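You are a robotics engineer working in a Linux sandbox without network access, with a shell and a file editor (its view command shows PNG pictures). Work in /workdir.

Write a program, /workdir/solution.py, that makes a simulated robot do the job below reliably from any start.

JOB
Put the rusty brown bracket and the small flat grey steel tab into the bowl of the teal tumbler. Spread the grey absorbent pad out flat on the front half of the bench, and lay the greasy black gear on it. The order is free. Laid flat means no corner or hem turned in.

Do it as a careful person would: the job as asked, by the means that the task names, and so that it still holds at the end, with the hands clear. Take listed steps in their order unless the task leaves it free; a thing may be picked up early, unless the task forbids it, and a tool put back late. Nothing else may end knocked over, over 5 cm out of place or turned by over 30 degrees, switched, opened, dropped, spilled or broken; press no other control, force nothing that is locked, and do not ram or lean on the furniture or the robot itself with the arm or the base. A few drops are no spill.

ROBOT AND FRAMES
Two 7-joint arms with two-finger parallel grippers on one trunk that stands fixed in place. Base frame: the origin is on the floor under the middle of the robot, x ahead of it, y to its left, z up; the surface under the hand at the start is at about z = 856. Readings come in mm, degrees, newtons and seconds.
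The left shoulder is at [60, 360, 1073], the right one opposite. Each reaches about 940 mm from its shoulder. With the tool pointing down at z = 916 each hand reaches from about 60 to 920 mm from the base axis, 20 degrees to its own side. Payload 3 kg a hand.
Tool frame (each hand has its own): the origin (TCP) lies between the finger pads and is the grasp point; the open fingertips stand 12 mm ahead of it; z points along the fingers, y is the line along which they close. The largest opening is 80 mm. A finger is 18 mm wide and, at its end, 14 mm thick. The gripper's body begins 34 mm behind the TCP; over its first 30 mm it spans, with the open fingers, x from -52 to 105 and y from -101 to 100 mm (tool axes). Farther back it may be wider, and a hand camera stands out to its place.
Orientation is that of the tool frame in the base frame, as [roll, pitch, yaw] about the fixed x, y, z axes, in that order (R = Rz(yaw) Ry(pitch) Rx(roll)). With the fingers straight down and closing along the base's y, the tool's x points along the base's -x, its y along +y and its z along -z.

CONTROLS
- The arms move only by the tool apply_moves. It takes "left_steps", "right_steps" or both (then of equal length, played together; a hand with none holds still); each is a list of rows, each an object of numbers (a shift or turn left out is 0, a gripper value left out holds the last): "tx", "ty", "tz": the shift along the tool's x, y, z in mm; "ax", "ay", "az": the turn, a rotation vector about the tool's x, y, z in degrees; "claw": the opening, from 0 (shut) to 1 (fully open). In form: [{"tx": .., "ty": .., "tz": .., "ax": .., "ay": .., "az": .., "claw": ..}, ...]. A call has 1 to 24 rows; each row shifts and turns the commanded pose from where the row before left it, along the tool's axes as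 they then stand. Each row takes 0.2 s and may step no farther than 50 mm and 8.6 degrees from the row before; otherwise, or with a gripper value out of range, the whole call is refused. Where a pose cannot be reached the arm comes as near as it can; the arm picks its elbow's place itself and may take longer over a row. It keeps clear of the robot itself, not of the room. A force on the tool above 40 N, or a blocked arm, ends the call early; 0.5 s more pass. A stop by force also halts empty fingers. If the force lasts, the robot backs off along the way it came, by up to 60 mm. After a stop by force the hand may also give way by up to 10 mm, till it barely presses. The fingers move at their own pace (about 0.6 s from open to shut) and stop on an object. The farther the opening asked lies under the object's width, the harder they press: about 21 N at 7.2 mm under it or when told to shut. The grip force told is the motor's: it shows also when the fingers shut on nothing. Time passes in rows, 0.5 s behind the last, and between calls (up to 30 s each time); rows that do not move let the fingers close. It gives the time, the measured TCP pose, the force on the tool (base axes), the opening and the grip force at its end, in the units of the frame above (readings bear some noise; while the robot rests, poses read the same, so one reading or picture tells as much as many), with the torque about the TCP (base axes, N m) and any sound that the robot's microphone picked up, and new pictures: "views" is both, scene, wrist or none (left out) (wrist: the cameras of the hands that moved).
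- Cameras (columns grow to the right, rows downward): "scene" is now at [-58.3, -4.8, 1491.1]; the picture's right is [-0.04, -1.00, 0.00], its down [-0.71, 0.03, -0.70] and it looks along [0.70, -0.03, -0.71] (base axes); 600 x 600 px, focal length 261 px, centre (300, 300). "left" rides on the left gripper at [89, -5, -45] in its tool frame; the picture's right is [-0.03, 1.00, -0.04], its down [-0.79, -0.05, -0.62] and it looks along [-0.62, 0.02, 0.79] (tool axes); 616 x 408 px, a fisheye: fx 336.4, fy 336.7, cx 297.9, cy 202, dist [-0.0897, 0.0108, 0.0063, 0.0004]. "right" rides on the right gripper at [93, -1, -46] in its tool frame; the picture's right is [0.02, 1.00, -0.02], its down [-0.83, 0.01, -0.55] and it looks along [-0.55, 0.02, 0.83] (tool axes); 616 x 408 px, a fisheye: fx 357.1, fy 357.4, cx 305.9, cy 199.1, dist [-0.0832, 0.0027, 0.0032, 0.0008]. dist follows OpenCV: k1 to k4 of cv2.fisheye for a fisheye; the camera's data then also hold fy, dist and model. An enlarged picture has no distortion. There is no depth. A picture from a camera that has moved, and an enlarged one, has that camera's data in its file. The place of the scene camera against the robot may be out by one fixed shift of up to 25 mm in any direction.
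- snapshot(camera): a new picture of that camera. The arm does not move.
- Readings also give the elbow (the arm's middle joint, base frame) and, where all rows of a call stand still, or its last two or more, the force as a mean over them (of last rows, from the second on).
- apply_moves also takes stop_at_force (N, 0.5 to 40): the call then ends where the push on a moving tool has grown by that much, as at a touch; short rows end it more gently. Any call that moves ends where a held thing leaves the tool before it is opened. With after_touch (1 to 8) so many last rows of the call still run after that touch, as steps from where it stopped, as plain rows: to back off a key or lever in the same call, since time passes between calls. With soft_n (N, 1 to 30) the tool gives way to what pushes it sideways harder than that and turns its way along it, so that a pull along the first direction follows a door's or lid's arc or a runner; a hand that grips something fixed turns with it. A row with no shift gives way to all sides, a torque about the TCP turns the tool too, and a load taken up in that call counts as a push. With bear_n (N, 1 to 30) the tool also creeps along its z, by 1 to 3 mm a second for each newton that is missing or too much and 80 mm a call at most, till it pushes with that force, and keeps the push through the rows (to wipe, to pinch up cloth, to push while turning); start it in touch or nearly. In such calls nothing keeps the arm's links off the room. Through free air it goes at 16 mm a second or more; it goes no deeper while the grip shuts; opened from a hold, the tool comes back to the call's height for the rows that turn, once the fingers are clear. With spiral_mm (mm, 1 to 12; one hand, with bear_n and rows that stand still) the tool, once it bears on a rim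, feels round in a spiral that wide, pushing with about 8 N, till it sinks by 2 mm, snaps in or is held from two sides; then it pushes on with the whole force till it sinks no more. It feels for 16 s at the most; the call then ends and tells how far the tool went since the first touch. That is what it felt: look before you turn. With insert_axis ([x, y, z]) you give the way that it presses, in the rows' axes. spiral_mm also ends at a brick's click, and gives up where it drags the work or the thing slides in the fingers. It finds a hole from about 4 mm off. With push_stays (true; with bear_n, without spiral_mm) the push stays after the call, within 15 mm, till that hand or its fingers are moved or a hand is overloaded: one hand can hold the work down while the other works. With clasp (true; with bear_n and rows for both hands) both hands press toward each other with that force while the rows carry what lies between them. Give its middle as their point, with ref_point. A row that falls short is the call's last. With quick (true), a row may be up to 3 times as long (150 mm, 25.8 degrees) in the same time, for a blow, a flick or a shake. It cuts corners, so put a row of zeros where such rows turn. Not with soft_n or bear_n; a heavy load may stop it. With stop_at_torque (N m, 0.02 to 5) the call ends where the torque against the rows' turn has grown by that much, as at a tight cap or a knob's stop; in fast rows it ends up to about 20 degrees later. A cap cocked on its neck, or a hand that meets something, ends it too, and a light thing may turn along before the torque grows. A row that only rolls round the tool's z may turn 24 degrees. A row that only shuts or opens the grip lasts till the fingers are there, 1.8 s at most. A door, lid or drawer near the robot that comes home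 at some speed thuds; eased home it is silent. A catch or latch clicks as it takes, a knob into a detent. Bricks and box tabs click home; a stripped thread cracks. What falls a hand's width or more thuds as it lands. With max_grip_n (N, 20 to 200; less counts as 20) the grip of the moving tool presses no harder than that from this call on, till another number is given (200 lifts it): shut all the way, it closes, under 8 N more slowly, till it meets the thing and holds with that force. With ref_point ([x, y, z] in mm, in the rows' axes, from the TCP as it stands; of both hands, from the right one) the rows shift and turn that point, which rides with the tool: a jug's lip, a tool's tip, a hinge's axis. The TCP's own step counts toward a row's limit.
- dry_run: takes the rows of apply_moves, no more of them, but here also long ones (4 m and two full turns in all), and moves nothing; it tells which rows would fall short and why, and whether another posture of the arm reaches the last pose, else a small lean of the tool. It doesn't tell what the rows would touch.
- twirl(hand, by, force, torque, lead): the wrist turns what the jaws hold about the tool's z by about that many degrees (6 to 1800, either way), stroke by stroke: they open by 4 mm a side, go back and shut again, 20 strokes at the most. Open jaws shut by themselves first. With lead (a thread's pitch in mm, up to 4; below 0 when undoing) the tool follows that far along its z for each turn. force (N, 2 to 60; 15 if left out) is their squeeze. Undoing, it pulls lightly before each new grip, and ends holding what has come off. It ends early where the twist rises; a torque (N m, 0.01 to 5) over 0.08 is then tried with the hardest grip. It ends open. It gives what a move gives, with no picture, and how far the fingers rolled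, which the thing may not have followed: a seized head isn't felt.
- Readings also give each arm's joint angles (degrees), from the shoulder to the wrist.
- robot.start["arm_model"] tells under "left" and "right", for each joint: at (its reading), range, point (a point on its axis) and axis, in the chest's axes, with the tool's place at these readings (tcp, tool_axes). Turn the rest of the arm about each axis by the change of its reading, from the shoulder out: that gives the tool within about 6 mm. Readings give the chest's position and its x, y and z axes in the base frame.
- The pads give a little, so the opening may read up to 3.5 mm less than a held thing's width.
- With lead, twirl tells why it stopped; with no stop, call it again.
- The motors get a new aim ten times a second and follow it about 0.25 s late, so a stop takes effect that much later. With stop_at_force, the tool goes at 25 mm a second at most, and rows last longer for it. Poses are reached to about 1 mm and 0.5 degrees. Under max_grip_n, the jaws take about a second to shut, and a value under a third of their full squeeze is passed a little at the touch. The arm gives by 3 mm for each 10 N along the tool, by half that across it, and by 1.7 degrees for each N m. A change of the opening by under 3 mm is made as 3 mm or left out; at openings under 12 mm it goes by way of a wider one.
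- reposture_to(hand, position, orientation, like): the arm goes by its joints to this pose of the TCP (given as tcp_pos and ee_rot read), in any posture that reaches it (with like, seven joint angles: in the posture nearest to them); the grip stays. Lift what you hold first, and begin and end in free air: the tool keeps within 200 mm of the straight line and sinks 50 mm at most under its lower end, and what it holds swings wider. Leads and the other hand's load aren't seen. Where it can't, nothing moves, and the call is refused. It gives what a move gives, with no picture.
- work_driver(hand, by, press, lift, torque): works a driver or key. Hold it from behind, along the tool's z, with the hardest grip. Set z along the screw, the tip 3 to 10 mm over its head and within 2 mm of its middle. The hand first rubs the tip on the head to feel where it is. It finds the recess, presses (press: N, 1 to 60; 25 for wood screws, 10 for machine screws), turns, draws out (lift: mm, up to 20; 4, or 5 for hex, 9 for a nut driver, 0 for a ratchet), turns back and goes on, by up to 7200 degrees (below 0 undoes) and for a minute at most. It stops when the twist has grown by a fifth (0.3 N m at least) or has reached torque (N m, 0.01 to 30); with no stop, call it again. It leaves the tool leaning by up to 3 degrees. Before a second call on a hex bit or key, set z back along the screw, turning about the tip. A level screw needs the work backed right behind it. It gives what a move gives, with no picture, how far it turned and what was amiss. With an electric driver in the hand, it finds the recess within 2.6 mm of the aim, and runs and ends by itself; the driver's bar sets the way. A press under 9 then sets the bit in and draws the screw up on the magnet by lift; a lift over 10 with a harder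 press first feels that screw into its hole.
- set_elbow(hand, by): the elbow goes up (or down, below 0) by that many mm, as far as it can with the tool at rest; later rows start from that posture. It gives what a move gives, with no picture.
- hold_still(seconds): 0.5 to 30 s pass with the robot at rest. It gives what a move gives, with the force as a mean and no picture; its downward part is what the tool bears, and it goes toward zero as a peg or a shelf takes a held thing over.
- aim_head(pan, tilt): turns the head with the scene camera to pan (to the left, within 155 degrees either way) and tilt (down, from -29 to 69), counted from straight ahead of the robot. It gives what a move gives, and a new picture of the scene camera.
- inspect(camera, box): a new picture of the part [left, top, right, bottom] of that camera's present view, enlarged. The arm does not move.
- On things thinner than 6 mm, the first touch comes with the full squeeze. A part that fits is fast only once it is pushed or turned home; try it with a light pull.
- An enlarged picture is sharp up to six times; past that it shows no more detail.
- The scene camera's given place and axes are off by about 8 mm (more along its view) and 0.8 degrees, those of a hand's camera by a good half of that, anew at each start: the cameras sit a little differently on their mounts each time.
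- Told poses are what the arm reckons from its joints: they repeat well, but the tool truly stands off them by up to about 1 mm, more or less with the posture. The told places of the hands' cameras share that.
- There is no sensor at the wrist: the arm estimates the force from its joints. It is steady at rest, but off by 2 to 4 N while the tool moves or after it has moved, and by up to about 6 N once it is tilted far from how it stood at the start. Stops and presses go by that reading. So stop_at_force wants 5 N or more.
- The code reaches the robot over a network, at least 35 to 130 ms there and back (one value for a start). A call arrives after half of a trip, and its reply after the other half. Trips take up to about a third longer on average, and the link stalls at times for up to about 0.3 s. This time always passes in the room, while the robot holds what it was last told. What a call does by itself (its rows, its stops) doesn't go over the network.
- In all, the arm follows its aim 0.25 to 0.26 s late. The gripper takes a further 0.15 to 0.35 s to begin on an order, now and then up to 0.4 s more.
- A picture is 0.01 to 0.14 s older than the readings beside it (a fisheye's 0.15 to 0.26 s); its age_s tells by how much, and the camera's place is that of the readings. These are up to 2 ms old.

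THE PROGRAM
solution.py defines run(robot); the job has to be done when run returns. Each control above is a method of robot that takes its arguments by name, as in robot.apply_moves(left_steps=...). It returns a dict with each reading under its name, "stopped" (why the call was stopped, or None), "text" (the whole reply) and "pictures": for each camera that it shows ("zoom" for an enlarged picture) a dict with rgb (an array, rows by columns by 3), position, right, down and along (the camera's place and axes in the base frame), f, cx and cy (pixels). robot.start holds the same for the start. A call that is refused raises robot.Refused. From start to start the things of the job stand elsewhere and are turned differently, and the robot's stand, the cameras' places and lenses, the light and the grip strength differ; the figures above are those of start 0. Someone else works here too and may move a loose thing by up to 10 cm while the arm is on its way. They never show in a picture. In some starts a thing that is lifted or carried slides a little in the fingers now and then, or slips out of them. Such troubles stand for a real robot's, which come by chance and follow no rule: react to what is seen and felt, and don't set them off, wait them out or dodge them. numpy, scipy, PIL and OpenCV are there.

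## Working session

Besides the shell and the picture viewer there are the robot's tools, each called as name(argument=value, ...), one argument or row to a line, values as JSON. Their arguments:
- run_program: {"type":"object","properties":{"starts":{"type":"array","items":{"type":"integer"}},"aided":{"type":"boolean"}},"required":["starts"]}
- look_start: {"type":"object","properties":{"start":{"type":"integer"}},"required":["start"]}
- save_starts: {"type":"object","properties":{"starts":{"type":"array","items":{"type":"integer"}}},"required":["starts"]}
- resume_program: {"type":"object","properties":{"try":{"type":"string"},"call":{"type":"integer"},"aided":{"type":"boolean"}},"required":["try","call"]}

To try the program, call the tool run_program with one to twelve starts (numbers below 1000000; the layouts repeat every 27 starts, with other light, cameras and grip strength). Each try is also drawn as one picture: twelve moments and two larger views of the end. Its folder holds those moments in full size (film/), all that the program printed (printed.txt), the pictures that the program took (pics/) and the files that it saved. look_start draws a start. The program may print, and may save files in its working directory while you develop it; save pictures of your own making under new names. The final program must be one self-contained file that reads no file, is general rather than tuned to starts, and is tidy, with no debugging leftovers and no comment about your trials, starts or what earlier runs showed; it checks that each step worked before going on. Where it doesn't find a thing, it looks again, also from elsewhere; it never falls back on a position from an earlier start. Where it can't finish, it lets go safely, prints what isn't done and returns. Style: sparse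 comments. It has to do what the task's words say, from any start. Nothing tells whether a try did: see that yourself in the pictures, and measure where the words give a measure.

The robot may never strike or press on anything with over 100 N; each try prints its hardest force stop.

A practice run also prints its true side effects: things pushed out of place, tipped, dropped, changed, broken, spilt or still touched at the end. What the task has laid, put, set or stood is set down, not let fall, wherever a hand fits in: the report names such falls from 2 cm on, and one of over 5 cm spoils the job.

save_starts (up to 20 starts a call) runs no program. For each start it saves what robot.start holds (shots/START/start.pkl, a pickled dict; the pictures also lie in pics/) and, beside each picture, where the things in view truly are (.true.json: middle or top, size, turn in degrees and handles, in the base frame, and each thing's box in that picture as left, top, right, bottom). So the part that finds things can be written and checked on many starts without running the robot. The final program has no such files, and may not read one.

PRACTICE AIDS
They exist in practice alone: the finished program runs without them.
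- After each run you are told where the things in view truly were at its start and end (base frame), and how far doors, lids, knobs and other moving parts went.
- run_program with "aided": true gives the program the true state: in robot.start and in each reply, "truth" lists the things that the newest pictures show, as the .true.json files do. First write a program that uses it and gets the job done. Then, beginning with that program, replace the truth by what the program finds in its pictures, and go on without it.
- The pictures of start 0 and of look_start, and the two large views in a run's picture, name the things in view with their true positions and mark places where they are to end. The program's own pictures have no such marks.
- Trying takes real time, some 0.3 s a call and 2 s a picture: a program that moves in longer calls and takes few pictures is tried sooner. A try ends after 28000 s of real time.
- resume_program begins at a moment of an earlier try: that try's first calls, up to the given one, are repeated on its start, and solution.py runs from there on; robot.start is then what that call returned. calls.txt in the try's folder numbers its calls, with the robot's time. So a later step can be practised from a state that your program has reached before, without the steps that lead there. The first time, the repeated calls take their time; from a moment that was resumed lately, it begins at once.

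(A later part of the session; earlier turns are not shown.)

```bash
cd /workdir/dev && cat src/20_view.py src/30_room.py src/40_parts.py
```

```text
# ---------------------------------------------------------------- pictures

def colour_cast(rgb):
    pixels = cv2.blur(rgb, (3, 3)).reshape(-1, 3).astype(np.float32)
    low, high = pixels.min(1), pixels.max(1)
    greys = pixels[(low > 30) & (high < 235) & (low > 0.6 * high)]
    return np.median(greys / greys.mean(1, keepdims=True), 0)


class View:
    """A white-balanced picture with its camera."""

    def __init__(self, picture, cast, camera=None):
        self.camera = camera
        self.rgb = picture['rgb'].astype(np.float32) / cast
        self.centre = np.array([picture['cx'], picture['cy']]) - 0.5
        self.focal = np.array([picture['f'], picture.get('fy', picture['f'])])
        self.dist = picture['dist'] if picture.get('model') == 'fisheye' else None
        axes = Rotation.from_matrix(np.column_stack([picture[k] for k in ('right', 'down', 'along')]))
        self.told = np.array(picture['position'], float), axes.as_matrix()
        self.position, self.axes = self.told
        self.clear = np.ones(self.rgb.shape[:2], bool)
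        if self.dist is not None:
            rows, columns = np.indices(self.clear.shape)
            self.clear = np.hypot(columns - self.centre[0], rows - self.centre[1]) < 325
        red, green, blue = cv2.split(cv2.GaussianBlur(self.rgb, (0, 0), 0.8))
        self.grey = (red + green + blue) / 3
        self.redness = (red - green) / (red + green + 8)
        self.yellowness = (green - blue) / (green + blue + 8)

    def correct(self, error):
        """Applies a mounting error: a shift and a turn in the camera's own axes."""
        position, axes = self.told
        self.position = position + axes @ error[:3]
        self.axes = axes @ Rotation.from_rotvec(error[3:], degrees=True).as_matrix()

    def _bend(self, angle):
        return np.polyval([*self.dist[::-1], 1], np.minimum(angle, 1.4) ** 2)

    def project(self, points):
        local = (np.asarray(points, float) - self.position) @ self.axes
        if self.dist is None:
            scale = 1 / np.maximum(local[..., 2], 1e-3)
        else:
            radius = np.hypot(local[..., 0], local[..., 1]) + 1e-9
            angle = np.arctan2(radius, local[..., 2])
            scale = angle * self._bend(angle) / radius
        return self.centre + self.focal * local[..., :2] * scale[..., None]

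    def rays(self, pixels):
        flat = (np.asarray(pixels, float) - self.centre) / self.focal
        radius = np.linalg.norm(flat, axis=-1, keepdims=True) + 1e-9
        angle = np.arctan(radius)
        if self.dist is not None:
            for _ in range(8):
                angle = radius / self._bend(angle)
        return np.concatenate([flat / radius * np.sin(angle), np.cos(angle)], -1) @ self.axes.T

    def on_level(self, pixels, z):
        rays = self.rays(pixels)
        return self.position + rays * (z - self.position[2]) / np.minimum(rays[..., 2:], -1e-3)

    def sample(self, image, grid, clear=None):
        """The image at a grid of points, and where that grid is in clear view."""
        pixels = self.project(grid).astype(np.float32)
        values = cv2.remap(image.astype(np.float32), pixels, None, cv2.INTER_LINEAR,
                           borderMode=cv2.BORDER_REPLICATE)
        clear = self.clear if clear is None else clear
        return values, cv2.remap(clear.astype(np.uint8), pixels, None, cv2.INTER_NEAREST) > 0

    def hits(self, origin, axes, boxes):
        """The pixels that look at any of these boxes, given in a frame of their own."""
        height, width = self.clear.shape
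        rays = self.rays(np.stack(np.meshgrid(np.arange(1.5, width, 4), np.arange(1.5, height, 4)), -1))
        rays, eye = rays @ axes + 1e-9, (self.position - origin) @ axes
        hit = np.zeros(rays.shape[:2], bool)
        for box in boxes:
            spans = (np.array(box) - eye)[:, None, None] / rays
            hit |= np.maximum(spans.min(0).max(2), 0) < spans.max(0).min(2)
        return cv2.resize(hit.astype(np.uint8), (width, height)) > 0

    def hide_gripper(self, tcp, axes, opening):
        half = opening / 2
        finger = np.array([((-14, half - 10, -12), (14, half + 24, 19)),
                           ((-15, half - 4, -40), (15, half + 44, -4))])
        palm = (-25, -110, -45), (25, 110, -27)
        self.clear &= ~self.hits(tcp, axes, [*finger, *finger * [1, -1, 1], palm])

    def yellow(self):
        sure = (self.yellowness > 0.27) & (self.redness > 0) & (self.redness < 0.45 * self.yellowness)
        strength = cv2.blur(self.rgb[..., 1] - self.rgb[..., 2], (3, 3))
        return ndimage.maximum_filter(sure, 5) & (strength > ndimage.maximum_filter(strength, 7) / 2)

    def teal(self):
        return (self.redness < -0.14) & (np.abs(self.yellowness + 0.01) < 0.08)

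    def rusty(self):
        rusty = (self.redness > 0.14) & (self.yellowness > -0.03) & (self.yellowness < 1.5 * self.redness)
        return cv2.medianBlur(rusty.astype(np.uint8), 3) > 0

    def purple(self):
        purple = (self.yellowness < -0.14) & (self.redness > 0.02) & (self.grey > 25)
        return ndimage.binary_closing(purple, np.ones((15, 15)))


def blobs(mask, least):
    """The pixels (column, row) of each connected patch, the largest first."""
    _, labels, stats, _ = cv2.connectedComponentsWithStats(mask.astype(np.uint8))
    areas = stats[1:, cv2.CC_STAT_AREA]
    return [np.argwhere(labels == i + 1)[:, ::-1] for i in np.argsort(-areas) if areas[i] >= least]


def silhouette_match(sights, spot, extent):
    """A function that tells how well some convex bodies cover the marked pixels round the spot."""
    windows = []
    for view, marked, clear in sights:
        pixels = view.project(spot + box_corners((-1, -1, 0), (1, 1, 1)) * extent)
        low, high = np.clip([pixels.min(0), pixels.max(0)], 0, clear.shape[::-1]).astype(int)
        window = np.s_[low[1]:high[1], low[0]:high[0]]
        if clear[window].any():
            windows.append((view, low, (marked & clear)[window], clear[window]))

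    def match(bodies):
        shared = either = 0
        for view, low, marked, clear in windows:
            drawn = np.zeros(marked.shape, np.uint8)
            for corners in np.rint((view.project(bodies) - low) * 16).astype(np.int32):
                cv2.fillConvexPoly(drawn, cv2.convexHull(corners), 1, shift=4)
            shared += np.count_nonzero(drawn & marked)
            either += np.count_nonzero(drawn & clear | marked)
        return shared / max(either, 400)

    return match


# ---------------------------------------------------------------- the workplace

def bowl_pixels(view, bench_z):
    """The yellow patch that sits on a teal body, or None."""
    teal = view.teal()
    best, best_share = None, 0.15
    for pixels in blobs(view.yellow(), 400):
        middle = view.on_level((pixels.min(0) + pixels.max(0)) / 2, bench_z + BOWL_FILL)
        under = Frame(middle).grid((-150, 150), (-150, 150), 10, 50 - BOWL_FILL)
        values, seen = view.sample(teal, under)
        if (values * seen).mean() > best_share:
            best, best_share = pixels, (values * seen).mean()
    return best


def find_bowl(views, bench_z):
    """The bowl's axis at bench level: the rays along its outline graze a cylinder."""
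    heights = np.arange(BOWL_FOOT, BOWL_RIM, 3) + bench_z
    crossings, guesses = [], []
    for view in views:
        pixels = bowl_pixels(view, bench_z)
        if pixels is None:
            continue
        hull = cv2.convexHull(pixels.astype(np.int32))[:, 0]
        free = cv2.erode(view.clear.astype(np.uint8), np.ones((7, 7), np.uint8), borderValue=0)
        hull = hull[free[hull[:, 1], hull[:, 0]] > 0]
        crossings.append(np.stack([view.on_level(hull, z)[:, :2] for z in heights], 1))
        guesses.append(view.on_level((pixels.min(0) + pixels.max(0)) / 2, heights.mean())[:2])
    if sum(map(len, crossings)) < 12:
        return None
    crossings = np.concatenate(crossings)

    def misses(centre):
        return np.linalg.norm(crossings - centre, axis=2).min(1) - BOWL_RADIUS

    centre = np.median(guesses, 0)
    for tolerance in (20, 3):
        centre = least_squares(misses, centre, loss='cauchy', f_scale=tolerance).x
    return np.array([*centre, bench_z]) if np.median(np.abs(misses(centre))) < 30 else None


def edge_score(views, bench, reach, step):
    """How well the top's outline fits, for each shift of the bench along u and along v."""
    shifts = np.arange(-reach, reach + step, step)
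    across = np.arange(-reach - step, reach + 2 * step, step)
    scores = np.zeros((2, len(shifts)))
    edges = [(0, u, np.arange(-BENCH_LENGTH / 2, BENCH_LENGTH / 2, 4)) for u in (0, BENCH_DEPTH)]
    edges += [(1, v, np.arange(0, BENCH_DEPTH, 4)) for v in (-BENCH_LENGTH / 2, BENCH_LENGTH / 2)]
    for view, (axis, place, along) in itertools.product(views, edges):
        points = np.zeros((len(across), len(along), 3))
        points[..., axis], points[..., 1 - axis] = place + across[:, None], along
        values, seen = view.sample(view.rgb, bench.world(points))
        values = np.log(values + 10)
        change = np.clip(values[2:] - values[:-2], -0.25, 0.25) * (seen[2:] & seen[:-2])[..., None]
        pieces = np.median(change.reshape(len(shifts), -1, 25, 3), 2)
        scores[axis] += np.linalg.norm(pieces, axis=2).sum(1)
    return shifts, cv2.GaussianBlur(scores, (5, 1), 0.8)


def fit_bench(views, guesses, reach, step):
    best, best_score = None, -1
    for guess in guesses:
        shifts, scores = edge_score(views, guess, reach, step)
        if scores.max(1).sum() > best_score:
            best_score = scores.max(1).sum()
            best = Frame(guess.world([*shifts[scores.argmax(1)], 0]), guess.yaw)
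    return best


def find_bench(views, bowl, yaws, reach, step):
    """Searches for the top's edges round the tumbler, which is bolted to it."""
    guesses = [Frame(bowl - turn(yaw) @ [*BOWL_ON_BENCH, 0], yaw) for yaw in yaws]
    return fit_bench(views, guesses, reach, step)


def matched_stains(first, second, bench, search):
    """Pixels at which two views show the same stains of the bench top."""
    step, half = 1.5, 16
    grid = bench.grid((0, BENCH_DEPTH), (-BENCH_LENGTH / 2, BENCH_LENGTH / 2), step)
    textures, usable = [], True
    for view, margin in ((first, half), (second, half + search)):
        values, seen = view.sample(np.log(view.grey + 10), grid)
        textures.append(np.clip(values - cv2.GaussianBlur(values, (0, 0), 4), -0.08, 0.08))
        seen &= np.linalg.norm(grid - view.position, axis=2) < 680
        usable &= cv2.erode(seen.astype(np.uint8), np.ones((2 * margin + 1,) * 2), borderValue=0) > 0
    here, there = [], []
    for row, column in np.argwhere(usable[::20, ::20]) * 20:
        patch, window = (texture[row - m:row + m + 1, column - m:column + m + 1]
                         for texture, m in zip(textures, (half, half + search)))
        likeness = cv2.matchTemplate(window, patch, cv2.TM_CCOEFF_NORMED)
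        _, best, _, place = cv2.minMaxLoc(cv2.resize(likeness, None, fx=5, fy=5, interpolation=cv2.INTER_CUBIC))
        if best > 0.65:
            here.append(grid[row, column])
            there.append(here[-1] + bench.axes[:, :2] @ ((np.array(place[::-1]) - 2) / 5 - search) * step)
    return first.project(np.reshape(here, (-1, 3))), second.project(np.reshape(there, (-1, 3)))


def calibrate(views, bench, search):
    """The hand cameras' mounting errors and the bench's height that make all views agree on its top."""
    pairs = [(a, b, *matched_stains(a, b, bench, search)) for a, b in itertools.combinations(views, 2)]
    if sum(len(pair[2]) for pair in pairs) < 30:
        raise Trouble('the views of the bench cannot be matched')

    def unpack(x):
        return dict(zip(HANDS, x[:12].reshape(2, 6) * MOUNT_PLAY)), BENCH_ROUGH_Z + 8 * x[12]

    def misses(x):
        errors, z = unpack(x)
        for view in views:
            view.correct(errors[view.camera])
        gaps = [(a.on_level(here, z) - b.on_level(there, z))[:, :2].ravel() for a, b, here, there in pairs]
        gaps = np.concatenate(gaps)
        return np.r_[np.sign(gaps) * np.sqrt(np.log1p(gaps ** 2)), x]

    fit = least_squares(misses, np.zeros(13))
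    misses(fit.x)
    return unpack(fit.x)


def find_jug(views, bench):
    """The frame at the foot of the jug's purple label, with x pointing into the jug; or None."""
    sights = [(view, view.purple(), view.clear) for view in views]
    patches = [(len(pixels), view.on_level(pixels.mean(0), bench.origin[2] + 75) - 75 * UP)
               for view, purple, clear in sights for pixels in blobs(purple & clear, 300)]
    for _, spot in sorted(patches, key=lambda patch: -patch[0]):
        if on_bench(bench, spot):
            match = silhouette_match(sights, spot, 150)
            place, score = climb(lambda x: match(Frame([*x[:2], spot[2]], x[2]).world([box_corners(*JUG_LABEL)])),
                                 (*spot[:2], bench.yaw), (20, 20, 20))
            find_jug.info = score
            if score > 0.6:
                return Frame([*place[:2], spot[2]], place[2])
    return None


# ---------------------------------------------------------------- finding the things

class Part(Frame):
    """A thing as seen: the middle of its footprint, its turn, its size and the face it lies on."""

    def __init__(self, origin, yaw=0., size=(0, 0), face='flat'):
        super().__init__(origin, yaw)
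        self.size, self.face = np.array(size, float), face

    def corners(self):
        return self.world(box_corners((*-self.size / 2, 0), (*self.size / 2, 0))[::2])


def rectangle(length, width):
    along = np.linspace(-0.47, 0.47, 32)
    sides = [length / 2 + 1j * width * along, 1j * width / 2 - length * along]
    return np.array([*sides, *np.negative(sides)])


def wheel(radius, tooth=0, teeth=0):
    angles = np.linspace(0, 2 * np.pi, 8 * radius, endpoint=False).reshape(4, -1)
    return (radius + tooth / 2 * np.cos(teeth * angles)) * np.exp(1j * angles)


# A thing's level rims by their heights, each as four runs of points (complex numbers); the turns
# to try, the grid's step, how far a rim may stray, and the least score that counts as a find.
Outline = namedtuple('Outline', 'rims turns step slack least')
OUTLINES = {
    'tab': Outline([(3, rectangle(50, 30))], range(0, 180, 6), 1.2, 0.6, 0.43),
    'gear': Outline([(0, wheel(33, 6, 16)), (12, wheel(33, 6, 16)), (28, wheel(16)), (28, wheel(8))],
                    np.arange(0, 22, 3.75), 1, 0.6, 0.16),
    'pad': Outline([(4, rectangle(*PAD_SIZE))], range(0, 180, 4), 3, 4, 0.27),
}


class Edges:
    """The edges that some views show on one level, as doubled angles and regardless of contrast."""

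    def __init__(self, views, room, grid, slack):
        self.frame, self.step = Frame(grid[0, 0], room.bench.yaw), apart(grid[0, 0], grid[0, 1])
        total, weights = np.zeros(grid.shape[:2], np.complex64), 1e-6
        for view in views:
            clear = room.unobstructed(view) & ~ndimage.maximum_filter(view.rusty(), 3)
            values, seen = view.sample(np.log(view.grey + 10), grid, clear)
            down, right = np.gradient(cv2.GaussianBlur(values, (0, 0), 0.7))
            edges = (down + 1j * right) ** 2
            edges /= np.abs(edges) / 2 + cv2.GaussianBlur(np.abs(edges), (0, 0), 3) + 0.008 ** 2
            sight = view.position - grid
            weight = (300 * sight[..., 2] / (sight ** 2).sum(2)) ** 2 * ndimage.minimum_filter(seen, 5)
            total += weight * edges
            weights = weights + weight
        self.field, self.seen = ndimage.gaussian_filter(total / weights, slack / self.step), weights > 1e-3

    def _turned(self, rim, yaw):
        rim = rim * np.exp(1j * np.radians(yaw - self.frame.yaw)) / self.step
        tangents = np.gradient(rim, axis=1)
        return np.array([rim.real, rim.imag]), -(tangents / np.abs(tangents)) ** 2

    def scan(self, rim, yaw):
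        """The rim's total support with its middle at each cell."""
        cells, normals = self._turned(rim, yaw)
        radius = int(np.abs(cells).max()) + 1
        kernel = np.zeros((2 * radius + 1,) * 2, complex)
        np.add.at(kernel, tuple(np.rint(cells).astype(int) + radius), normals)
        return sum(cv2.filter2D(np.float32(part(self.field)), -1, part(kernel), borderType=cv2.BORDER_CONSTANT)
                   for part in (np.real, np.imag))

    def support(self, rim, x, y, yaw):
        """For each point of the rim, how much of an edge runs along it and whether it is in view."""
        cells, normals = self._turned(rim, yaw)
        cells += self.frame.local([x, y, 0])[:2, None, None] / self.step
        return np.array([(ndimage.map_coordinates(self.field, cells, order=1) * normals.conj()).real,
                         ndimage.map_coordinates(self.seen, cells, order=0)])


def find_outline(name, views, room, spot, reach, expected=None):
    """The best fit of a thing's rims. All four sides must show, or three where it was expected."""
    rims, turns, step, slack, least = OUTLINES[name]
    radius = np.abs(rims[0][1]).max()
    grid = room.grid_round(spot, reach + radius + 15, step)
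    levels = {height: Edges(views, room, grid + height * UP, slack) for height in dict(rims)}

    def score(place):
        support, seen = np.concatenate([levels[height].support(rim, *place) for height, rim in rims], 2)
        sides = np.sort(support.mean(1) / np.maximum(seen.mean(1), 0.5))[bool(expected):]
        return (sides.mean() + sides[0]) / 2

    scans = np.dstack([sum(levels[height].scan(rim, yaw) for height, rim in rims) for yaw in turns])
    within = (np.linalg.norm((grid - spot)[..., :2], axis=2) < reach + 5) & on_bench(room.bench, grid)
    fits = [climb(score, (*grid[cell][:2], turns[scans[cell].argmax()]), (step, step, 2))
            for cell in peaks(scans.max(2) * within, int(radius / step), 5)]
    find_outline.info = fits
    place, best = max(fits, key=lambda fit: fit[1], default=(None, 0))
    if best < least:
        return None
    part = measure_pad(*levels.values(), place) if name == 'pad' else Part([*place[:2], 0], place[2])
    part.origin[2] = room.z
    part.score = round(best, 2)
    return part


def measure_pad(edges, place):
    """The pad with its size. It lies flat if it has its full size and no corner is missing."""
    fit = climb(lambda x: edges.support(rectangle(*x[3:]), *x[:3])[0].mean(),
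                (*place, *PAD_SIZE), (3, 3, 1, -6, -6))[0]
    support, seen = edges.support(rectangle(*fit[3:]), *fit[:3])
    corners = np.roll(support + 1 - seen, 3)[:, :6].mean(1)
    flat = corners.min() > 0.1 and np.all(fit[3:] / PAD_SIZE > 0.95)
    return Part([*place[:2], 0], place[2], PAD_SIZE, 'flat' if flat else 'creased')


def hem_shows(view, room, hem):
    """Whether an edge runs through this frame's origin, along its y."""
    edges = Edges([view], room, room.grid_round(hem.origin, 120, 3) + 6 * UP, 4)
    line = 1j * np.linspace(-70, 70, 32)[None]
    return any(edges.support(line, *hem.world([off, 0, 0])[:2], hem.yaw)[0].mean() > 0.3 for off in (-9, -3, 3))


def bracket_plates():
    """The corners of the bracket's two plates, for each face that it can rest on."""
    plates = np.array([box_corners((-25, -20, 0), (25, 20, 4)), box_corners((-25, -20, 0), (25, -16, 40))])
    faces = {'leg': plates, 'end': plates[..., ::-1],
             'edges': plates @ Rotation.from_euler('x', -135, degrees=True).as_matrix().T}
    return {face: corners - (corners.min((0, 1)) + np.ptp(corners, (0, 1)) * [0.5, 0.5, 0])
            for face, corners in faces.items()}


def find_bracket(views, room, spot, reach, expected):
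    faces = bracket_plates()
    grid = room.grid_round(spot, reach + 20, 3) + 18 * UP
    sights = [(view, view.rusty(), room.unobstructed(view)) for view in views]
    samples = [view.sample(rusty, grid, clear) for view, rusty, clear in sights]
    rust = sum(values * seen for values, seen in samples) / (sum(seen for _, seen in samples) + 0.3)
    rust = cv2.GaussianBlur(rust * on_bench(room.bench, grid), (0, 0), 5)
    spots = [grid[cell] - 18 * UP for cell in peaks(rust, 30, 4) if rust[cell] > 0.06]
    fits = []
    for spot in [expected.origin] if expected else spots:
        match = silhouette_match(sights, spot, 55)
        tries = [(expected.face, expected.yaw)] if expected else itertools.product(faces, range(0, 360, 45))
        for face, yaw in tries:
            place, score = climb(lambda x: match(Frame([*x[:2], room.z], x[2]).world(faces[face])),
                                 (*spot[:2], yaw), (8, 8, 15))
            fits.append((score, Part([*place[:2], room.z], place[2], face=face)))
            fits[-1][1].score = round(score, 2)
    find_bracket.info = fits
    score, part = max(fits, key=lambda fit: fit[0], default=(0, None))
    return part if score > 0.7 else None


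def find_thing(name, views, room, spot, reach, expected=None):
    if name == 'bracket':
        part = find_bracket(views, room, spot, reach, expected)
    else:
        part = find_outline(name, views, room, spot, reach, expected)
    return part if part and apart(part.origin, spot) < reach else None


def shows_in_bowl(view, room, points):
    """Which of these points inside the bowl the view shows past the rim."""
    past_rim = view.on_level(view.project(points), room.z + BOWL_RIM)
    return (view.sample(view.grey, points)[1]
            & (np.linalg.norm((past_rim - room.bowl)[..., :2], axis=-1) < BOWL_RADIUS - BOWL_WALL - 3))


def find_in_bowl(name, view, room):
    """The rusty patch, or the grey one, on the bowl's greenish filling."""
    grid = Frame(room.bowl).grid((-110, 110), (-110, 110), 2, BOWL_FILL + BULK[name][1] / 4)
    seen = shows_in_bowl(view, room, grid) & (np.linalg.norm((grid - room.bowl)[..., :2], axis=2) < 110)
    patch = view.sample(view.rusty(), grid)[0] > 0.5
    if name == 'tab':
        seen &= ~ndimage.maximum_filter(patch, 7) & (view.sample(view.grey, grid)[0] > 20)
        tint = view.sample(cv2.blur(view.redness - 0.4 * view.yellowness, (3, 3)), grid)[0]
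        patch = seen.any() and tint > np.median(tint[seen]) + 0.022
        find_in_bowl.info = grid, seen, -2 * tint, patch
    for cells in blobs(ndimage.binary_opening(patch & seen, np.ones((3, 3))), 40):
        return Part([*grid[cells[:, 1], cells[:, 0], :2].mean(0), room.z + BOWL_FILL])
    return None
```

```bash
cd /workdir/dev && cat fake.py harness.py ed.py tr.sh; cat ../solution.py | tail -60
```

```text
"""Kinematic stand-in for the robot, with truth as perception: tests planning on all layouts."""
import lib,sys,time,copy
import sol
from sol import *
np.set_printoptions(precision=0,suppress=True,linewidth=200)
VERB=False
class Refused(Exception): pass
class Fake:
    Refused=Refused
    def __init__(s,n,jitter=None):
        s.start=d=lib.start(n);s.n=n
        import json
        T={}
        for c in ('scene','left','right'):
            for t in json.load(open(f'/workdir/shots/{n}/pics/000_{c}.true.json'))['things']: T[t['name']]=t
        T={**lib.truth(n%27),**{k:v for k,v in T.items() if 'centre' in v and k!='tumbler bowl'}}
        o,R=lib.frame(n);s.bench=B=Frame(o+R@[-160,0,0],bearing(R[:,0]));z=o[2]
        f=lambda k:np.array([*T[k]['centre'][:2],z])
        s.things={'tab':Part(f('burred tab'),T['burred tab']['yaw']),'bracket':Part(f('rusty bracket'),T['rusty bracket']['yaw'],face='leg'),'gear':Part(f('greasy gear'),0),'pad':Part(f('absorbent pad'),B.yaw-5,(216,176))}
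        if jitter is not None:
            g=np.random.default_rng(jitter)
            for k in BULK:
                while 1:
                    p=s.things[k].origin+heading(g.uniform(0,360))*g.uniform(0,100);l=B.local(p)
                    if 32<l[0]<303 and abs(l[1])<520 and all(apart(p,s.things[j].origin)>62 for j in BULK if j!=k):break
                s.things[k]=Part(p,g.uniform(0,360),face=s.things[k].face)
        j=T.get('degreaser jug');s.jug=(Frame(f('degreaser jug'),j['yaw']) if j else Frame(B.world([450,-250,0]),0),[((-85,-58,0),(85,58,275))])
        s.arms={h:Arm(d['arm_model'][h],np.array(d['chest position'])) for h in HANDS}
        s.q={h:np.array(d[h+'_joint angles']) for h in HANDS};s.w={h:80. for h in HANDS};s.t=0;s.held=None;s.calls=0;s.pics=0;s.q3=0;s.events=[]
        s.true=Room(B,B.world([470,300,0]));s.true.doubt=0;s.true.jug=s.jug;s.mingap=999
        for h in HANDS: d.update(s.read(h))
    def read(s,h):
        p,R,pts,_=s.arms[h].chain(s.q[h])
        return {h+'_gripper_force':30,h+'_elbow':pts[3].tolist(),h+'_tcp_pos':p.round(1).tolist(),h+'_ee_rot':Rotation.from_matrix(R).as_euler('xyz',degrees=True).round(1).tolist(),h+'_joint angles':s.q[h].round(1).tolist(),h+'_gripper_width':s.w[h]}
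    def ik(s,h,p,R):
        A=s.arms[h];q=s.q[h]
        for _ in range(20):
            tcp,tool,pts,ax=A.chain(q);e=np.r_[(p-tcp)/1000,Rotation.from_matrix(R@tool.T).as_rotvec()]
            if abs(e).max()<1e-4:break
            J=np.hstack([np.cross(ax,tcp-pts)/1000,ax]).T;q=np.clip(q+np.degrees(J.T@np.linalg.solve(J@J.T+1e-4*np.eye(6),e)),*A.limits.T)
        s.q[h]=q;s.q3=max(s.q3,abs(q[2]))
    def set_elbow(s,hand,by):
        A=s.arms[hand];p,R,pts,_=A.chain(s.q[hand]);s.t+=2;s.events.append('^')
        y=bearing(R[:,1])-90;q=A.posture(A.pose(p,y,bearing([-R[2,2],R[:,2]@heading(y)])))
        if q is not None: s.q[hand]=q
        return {**s.read(hand),'stopped':None}
    def apply_moves(s,left_steps=None,right_steps=None,stop_at_force=None,bear_n=None,**k):
        h='left' if left_steps else 'right';rows=left_steps or right_steps;assert 1<=len(rows)<=24
        p,R,_,_=s.arms[h].chain(s.q[h]);stopped=None;s.calls+=1;s.t+=.7;z=s.bench.origin[2]
        for r in rows:
            t=np.array([r.get(a,0) for a in('tx','ty','tz')]);w=np.array([r.get(a,0) for a in('ax','ay','az')])
            if np.linalg.norm(t)>50 or np.linalg.norm(w)>8.6: raise Refused(f'row too long {t} {w}')
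            dp=R@t;p=p+dp;R=R@Rotation.from_rotvec(w,degrees=True).as_matrix();s.ik(h,p,R);s.t+=.2
            inb=apart(p,s.true.bowl)<110
            g=s.true.gap(s.arms[h].body(s.q[h],finger_balls(s.w[h])),in_bowl=inb);s.mingap=min(s.mingap,g)
            if bear_n and 'claw' not in r:
                n='tab' if apart(s.things['tab'].origin,p)<40 and s.things['tab'].origin[2]<z+50 else 'pad'
                if n: s.things[n].origin=s.things[n].origin+dp*[1,1,0]
            if 'claw' in r:
                s.w[h]=r['claw']*80
                if r['claw']==0 and p[2]<z+50:
                    n=min(BULK,key=lambda n:apart(s.things[n].origin,p));P=s.things[n]
                    s.w[h]={'tab':29,'gear':32,'bracket':4 if abs(R[:,1]@heading(P.yaw))<.7 else 50}[n];s.held=(n,(P.origin-p)@R,P.yaw-bearing(R[:,1]))
                    s.events.append(f"{h[0]}:{n}{s.w[h]}/{np.degrees(np.arccos(min(1,-R[2,2]))):.0f}")
                elif r['claw']==0: s.events.append('slide')
                elif s.held:
                    n,o,y=s.held;c=p+R@o;c[2]=z+195*inb;s.things[n]=Part(c,y+bearing(R[:,1]),face=s.things[n].face);s.held=None
                    s.events.append(f"> {np.degrees(np.arccos(min(1,-R[2,2]))):.0f}"+(str(s.bench.local(c)[:2]-[470,300]) if inb else ''))
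            low=(p+R@s.held[1])[2] if s.held else p[2]+12*R[2,2]-9*abs(R[2,0])
            if stop_at_force and low<z+195*inb+1: stopped='force';break
        if VERB: print(f'{s.t:5.0f}',h,s.bench.local(p),s.q[h],s.w[h],round(g),stopped or '')
        return {**s.read(h),'stopped':stopped,'time_s':s.t}
def patch(F):
    def fw(self):
        g=np.random.default_rng(F.n);B=F.bench
        return Room(Frame(np.r_[B.origin[:2]+g.normal(0,8,2),860],B.yaw+g.normal()),np.r_[F.true.bowl[:2]+g.normal(0,12,2),860])
    def measure(self,views):
        r=self.room;r.bench,r.bowl,r.jug,r.doubt=F.bench,F.true.bowl,F.jug,0
    def look(self,hand):
        hand.set_opening(80);F.pics+=1
        if F.pics<=6: F.events.append(hand.name[0]+str(np.r_[hand.pose[3]-F.bench.yaw,hand.pose[4]]).replace('.','').replace('  ',' '))
    def ft(name,views,room,spot,reach,expected=None):
        P=F.things[name]
        return copy.deepcopy(P) if apart(P.origin,spot)<reach and abs(P.origin[2]-spot[2])<50 else None
    Scout.find_workplace=fw;Scout.measure=measure;Scout.look=look;sol.find_thing=ft;sol.hem_shows=lambda *a:True;sol.shows_in_bowl=lambda *a:np.ones(1);sol.find_in_bowl=lambda n,v,r:ft(n,v,r,r.bowl+UP*195,120);sol.colour_cast=lambda x:1
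if __name__=='__main__':
    args=sys.argv[1:];jit=None
    if args and args[0][0]=='j': jit=int(args.pop(0)[1:])
    S=[int(a) for a in args] or range(27);VERB=len(S)==1
    for n in S:
        F=Fake(n,None if jit is None else jit*100+n);patch(F);t=time.time();print(n,end=' ');run(F)
        print(f'    cpu {time.time()-t:.0f} sim {F.t:.0f} calls {F.calls} pics {F.pics} q3 {F.q3:.0f} gap {F.mingap:.0f}',' '.join(F.events),flush=True)


# ======== development harness ========
import pickle, traceback
np.set_printoptions(precision=1, suppress=True, linewidth=220)
NAMES = {'tab': 'burred tab', 'bracket': 'rusty bracket', 'gear': 'greasy gear', 'pad': 'absorbent pad'}
LOG = {'views': [], 'notes': [], 'calls': []}
TRACE = open('trace.txt', 'w')
def trace(*a): print(*a, file=TRACE, flush=True)
_view, _call, _note, _run = Scout.view, Hand.call, Scout.note, run
def view_(self, camera, reply):
    v = _view(self, camera, reply); p = dict(reply['pictures'][camera]); p['rgb'] = cv2.imencode('.png', p['rgb'])[1].tobytes()
    v.truth = {t['name']: t for t in reply.get('truth', []) if 'moves' not in t and (t['name'] != 'tumbler bowl' or 'top' in t)}; v.id = len(LOG['views'])
    LOG['views'].append(dict(camera=camera, picture=p, truth=v.truth, readings={k: x for k, x in self.readings.items() if k.startswith(camera)}))
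    trace('   view', v.id, camera, {n: (v.truth[m]['centre'], v.truth[m].get('yaw'), v.truth[m].get('tilt')) for n, m in NAMES.items() if m in v.truth})
    return v
def call_(self, control, **k):
    try: return _call(self, control, **k)
    finally:
        r = self.readings; rows = k.get(self.name + '_steps', []); p = self.pose
        extra = [l[:110] for l in r['text'].split('\n') if not l.startswith(('left', 'right', 'chest', 'head', 'time'))]
        trace(r['time_s'], self.name[0], len(rows), {a: b for a, b in k.items() if 'steps' not in a} or '', self.room.bench.local(p[:3]), p[3:] - [self.room.bench.yaw, 0], 'F', self.read('contact_force'), 'w', self.opening, 'q', self.read('joint angles').round().astype(int), extra or '')
def note_(self, name, views, spot, reach, expected=None):
    part = _note(self, name, views, spot, reach, expected)
    d = lambda p: p and (p.origin, p.yaw, p.size, p.face)
    LOG['notes'].append(dict(name=name, views=[v.id for v in views], spot=spot, reach=reach, expected=d(expected), found=d(part)))
    t = true_part(name, views)
    trace('   note', name, [v.id for v in views], reach, part and (self.room.bench.local(part.origin), round(part.yaw), part.size, part.face, getattr(part, 'score', '')), 'ERR' if t and part else '', (part.origin - t.origin, round(wrap(part.yaw - t.yaw, 360 if name == 'bracket' else 180))) if t and part else '')
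    return part
def true_part(name, views):
    for v in views[::-1]:
        t = v.truth.get(NAMES[name])
        if t and name == 'pad':
            c = np.array(t['own_corners']); a, b = (c[0] + c[1] - c[2] - c[3]) / 2, (c[1] + c[2] - c[0] - c[3]) / 2
            return Part([*c.mean(0)[:2], c[:, 2].min() - 1], bearing(a), (np.linalg.norm(a), np.linalg.norm(b)))
        if t: return Part([*t['centre'][:2], t['foot_top_z'][0]], t['yaw'], face='leg' if name == 'bracket' else 'flat')
_bowl, _measure = find_in_bowl, Scout.measure
def find_in_bowl(name, view, room):
    part = _bowl(name, view, room); t = true_part(name, [view]); LOG.setdefault('bowl', []).append((name, view.id))
    trace('   bowl', name, view.id, part and room.bench.local(part.origin), 'TRUE', t and room.bench.local(t.origin))
    return part
def measure2(self, views):
    _measure(self, views); r = self.room
    trace('   measured', r.bench.origin, r.bench.yaw, r.bench.local(r.bowl), r.bench.local(r.jug[0].origin), self.mount_errors)
Scout.view, Hand.call, Scout.note, Scout.measure = view_, call_, note_, measure2
if USE_TRUTH:
    def find_thing(name, views, room, spot, reach, expected=None):
        p = true_part(name, views)
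        return p if p and apart(p.origin, spot) < reach and abs(p.origin[2] - spot[2]) < 40 else None
    def measure_(self, views):
        T = {k: t for v in LOG['views'] for k, t in v['truth'].items()}; r = self.room
        o = np.array(T['cleaning bench']['top']); w = np.array(T['tumbler bowl']['top']); yaw = bearing(w - o) - bearing([310, 300])
        r.bench = Frame(o - heading(yaw) * 160, yaw); r.bowl = np.r_[w[:2], o[2]]; r.doubt = 0; j = T.get('degreaser jug')
        r.jug = (Frame([*j['centre'][:2], o[2]], j['yaw']) if j else Frame(r.bench.world([450, -250, 0])), [((-90, -90, 0), (90, 90, 275))])
    Scout.measure = measure_
def run(robot):
    try: _run(robot)
    finally: pickle.dump(LOG, open('log.pkl', 'wb'))
def sub(f,*pairs):
    f='/workdir/dev/'+f;s=open(f).read()
    for a,b in zip(pairs[::2],pairs[1::2]):
        assert s.count(a)==1,(f,a,s.count(a)); s=s.replace(a,b)
    open(f,'w').write(s)
def cut(f,a,b,new):
    f='/workdir/dev/'+f;s=open(f).read();i=s.index(a);j=s.index(b,i) if b else len(s)
    open(f,'w').write(s[:i]+new+s[j:])
#!/bin/sh
# usage: tr.sh RUN from to
grep -v "   view" /workdir/runs/$1/trace.txt | sed -e 's/the force on the tool changed.*/TOUCH/' -e 's/; the commanded.*//' -e "s/{'stop_at_force': /{s/" -e 's/array//g' -e 's/q \[[^]]*\]//' -e 's/  */ /g' | awk -v a=$2 -v b=$3 '$1+0>0{t=$1+0} t>=a && t<=b'
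import numpy as np, pickle
from scipy.spatial.transform import Rotation as Rot
np.set_printoptions(precision=1,suppress=True,linewidth=200)
DOWN=np.diag([-1.,1,-1])
def ori(yaw,tilt=0,az=0):
    a=np.radians(az)
    return Rot.from_rotvec(np.radians(tilt)*np.array([np.sin(a),-np.cos(a),0])).as_matrix()@Rot.from_euler('z',yaw,degrees=True).as_matrix()@DOWN
class X:
    def __init__(s,robot): s.robot=robot; s.r=robot.start; s.log=[]
    def T(s,n):
        for t in s.r['truth']:
            if t['name']==n and 'moves' not in t: return t
    def pose(s,h): return np.array(s.r[h+'_tcp_pos']),Rot.from_euler('xyz',s.r[h+'_ee_rot'],degrees=True).as_matrix()
    def show(s,h,tag=''):
        r=s.r; print(tag,r['time_s'],h,r[h+'_tcp_pos'],r[h+'_ee_rot'],'F',r[h+'_contact_force'],'M',r[h+'_moment'],'w',r[h+'_gripper_width'],r[h+'_gripper_force'],'q',r[h+'_joint angles'],[l[:70] for l in r['text'].split('\n') if not l.startswith(('left','right','chest','head','time'))])
    def call(s,h,rows,tag='',**k):
        q0=s.r[h+'_joint angles']
        s.r=s.robot.apply_moves(**{h+'_steps':rows},**k); s.show(h,tag)
        s.log.append((h,q0,rows,s.r[h+'_joint angles'],s.r[h+'_tcp_pos'],s.r[h+'_ee_rot'],s.r['stopped'],k)); pickle.dump(s.log,open('log.pkl','wb'))
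    def go(s,h,p,R=None,step=45,tag='',claw=None,**k):
        p0,R0=s.pose(h); R=R0 if R is None else R; p=np.array(p,float)
        w=Rot.from_matrix(R0.T@R).as_rotvec(degrees=True)
        n=int(max(1,np.ceil(np.linalg.norm(p-p0)/step),np.ceil(np.linalg.norm(w)/8)))
        rows=[];Rc=R0
        for i in range(n):
            t=Rc.T@(p-p0)/n; row=dict(zip(('tx','ty','tz','ax','ay','az'),map(float,[*t,*(w/n)])))
            if claw is not None: row['claw']=claw
            rows.append(row);Rc=Rc@Rot.from_rotvec(w/n,degrees=True).as_matrix()
        for i in range(0,n,24):
            s.call(h,rows[i:i+24],tag,**k)
            if s.r['stopped']:break
    def by(s,h,d,**k): s.go(h,s.pose(h)[0]+d,**k)
    def grip(s,h,c,**k): s.call(h,[{'claw':c},{},{}],'grip',**k)
def run(robot):
    x=X(robot);h='right';x.show=lambda *a:None;Z=866.3
    def tab():
        x.call(h,[{}],views='both');return np.array(x.T('burred tab')['centre'])
    x.grip(h,0);c=tab()
    for lean,yaw in ((22,10),(-45,100)):
      for mode in ('axis','plain'):
        for s in (-1,1):
            R=ori(yaw,lean,yaw);d=np.array([np.cos(np.radians(yaw)),np.sin(np.radians(yaw)),0])*np.sign(lean)
            p=np.r_[c[:2],Z+3]-R@[9*np.sign(lean),0,12]
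            x.go(h,p+[0,0,60],R);x.go(h,p+[0,0,8],R,step=10);x.go(h,p-[0,0,12],R,step=2,stop_at_force=6);F0=np.array(x.r[h+'_contact_force']);z0=x.pose(h)[0][2]-p[2];out=[]
            if mode=='plain': x.by(h,[0,0,-1.5])
            for k in range(2):
                x.by(h,d*s*35,step=10,**({'bear_n':6,'insert_axis':(-R[2]).tolist()} if mode=='axis' else {}));out.append(np.array(x.r[h+'_contact_force'])-F0)
            x.by(h,[0,0,60],step=20);c1=tab();print(lean,mode,s,round(z0,1),*out,c1-c,d*s*70);c=c1
```

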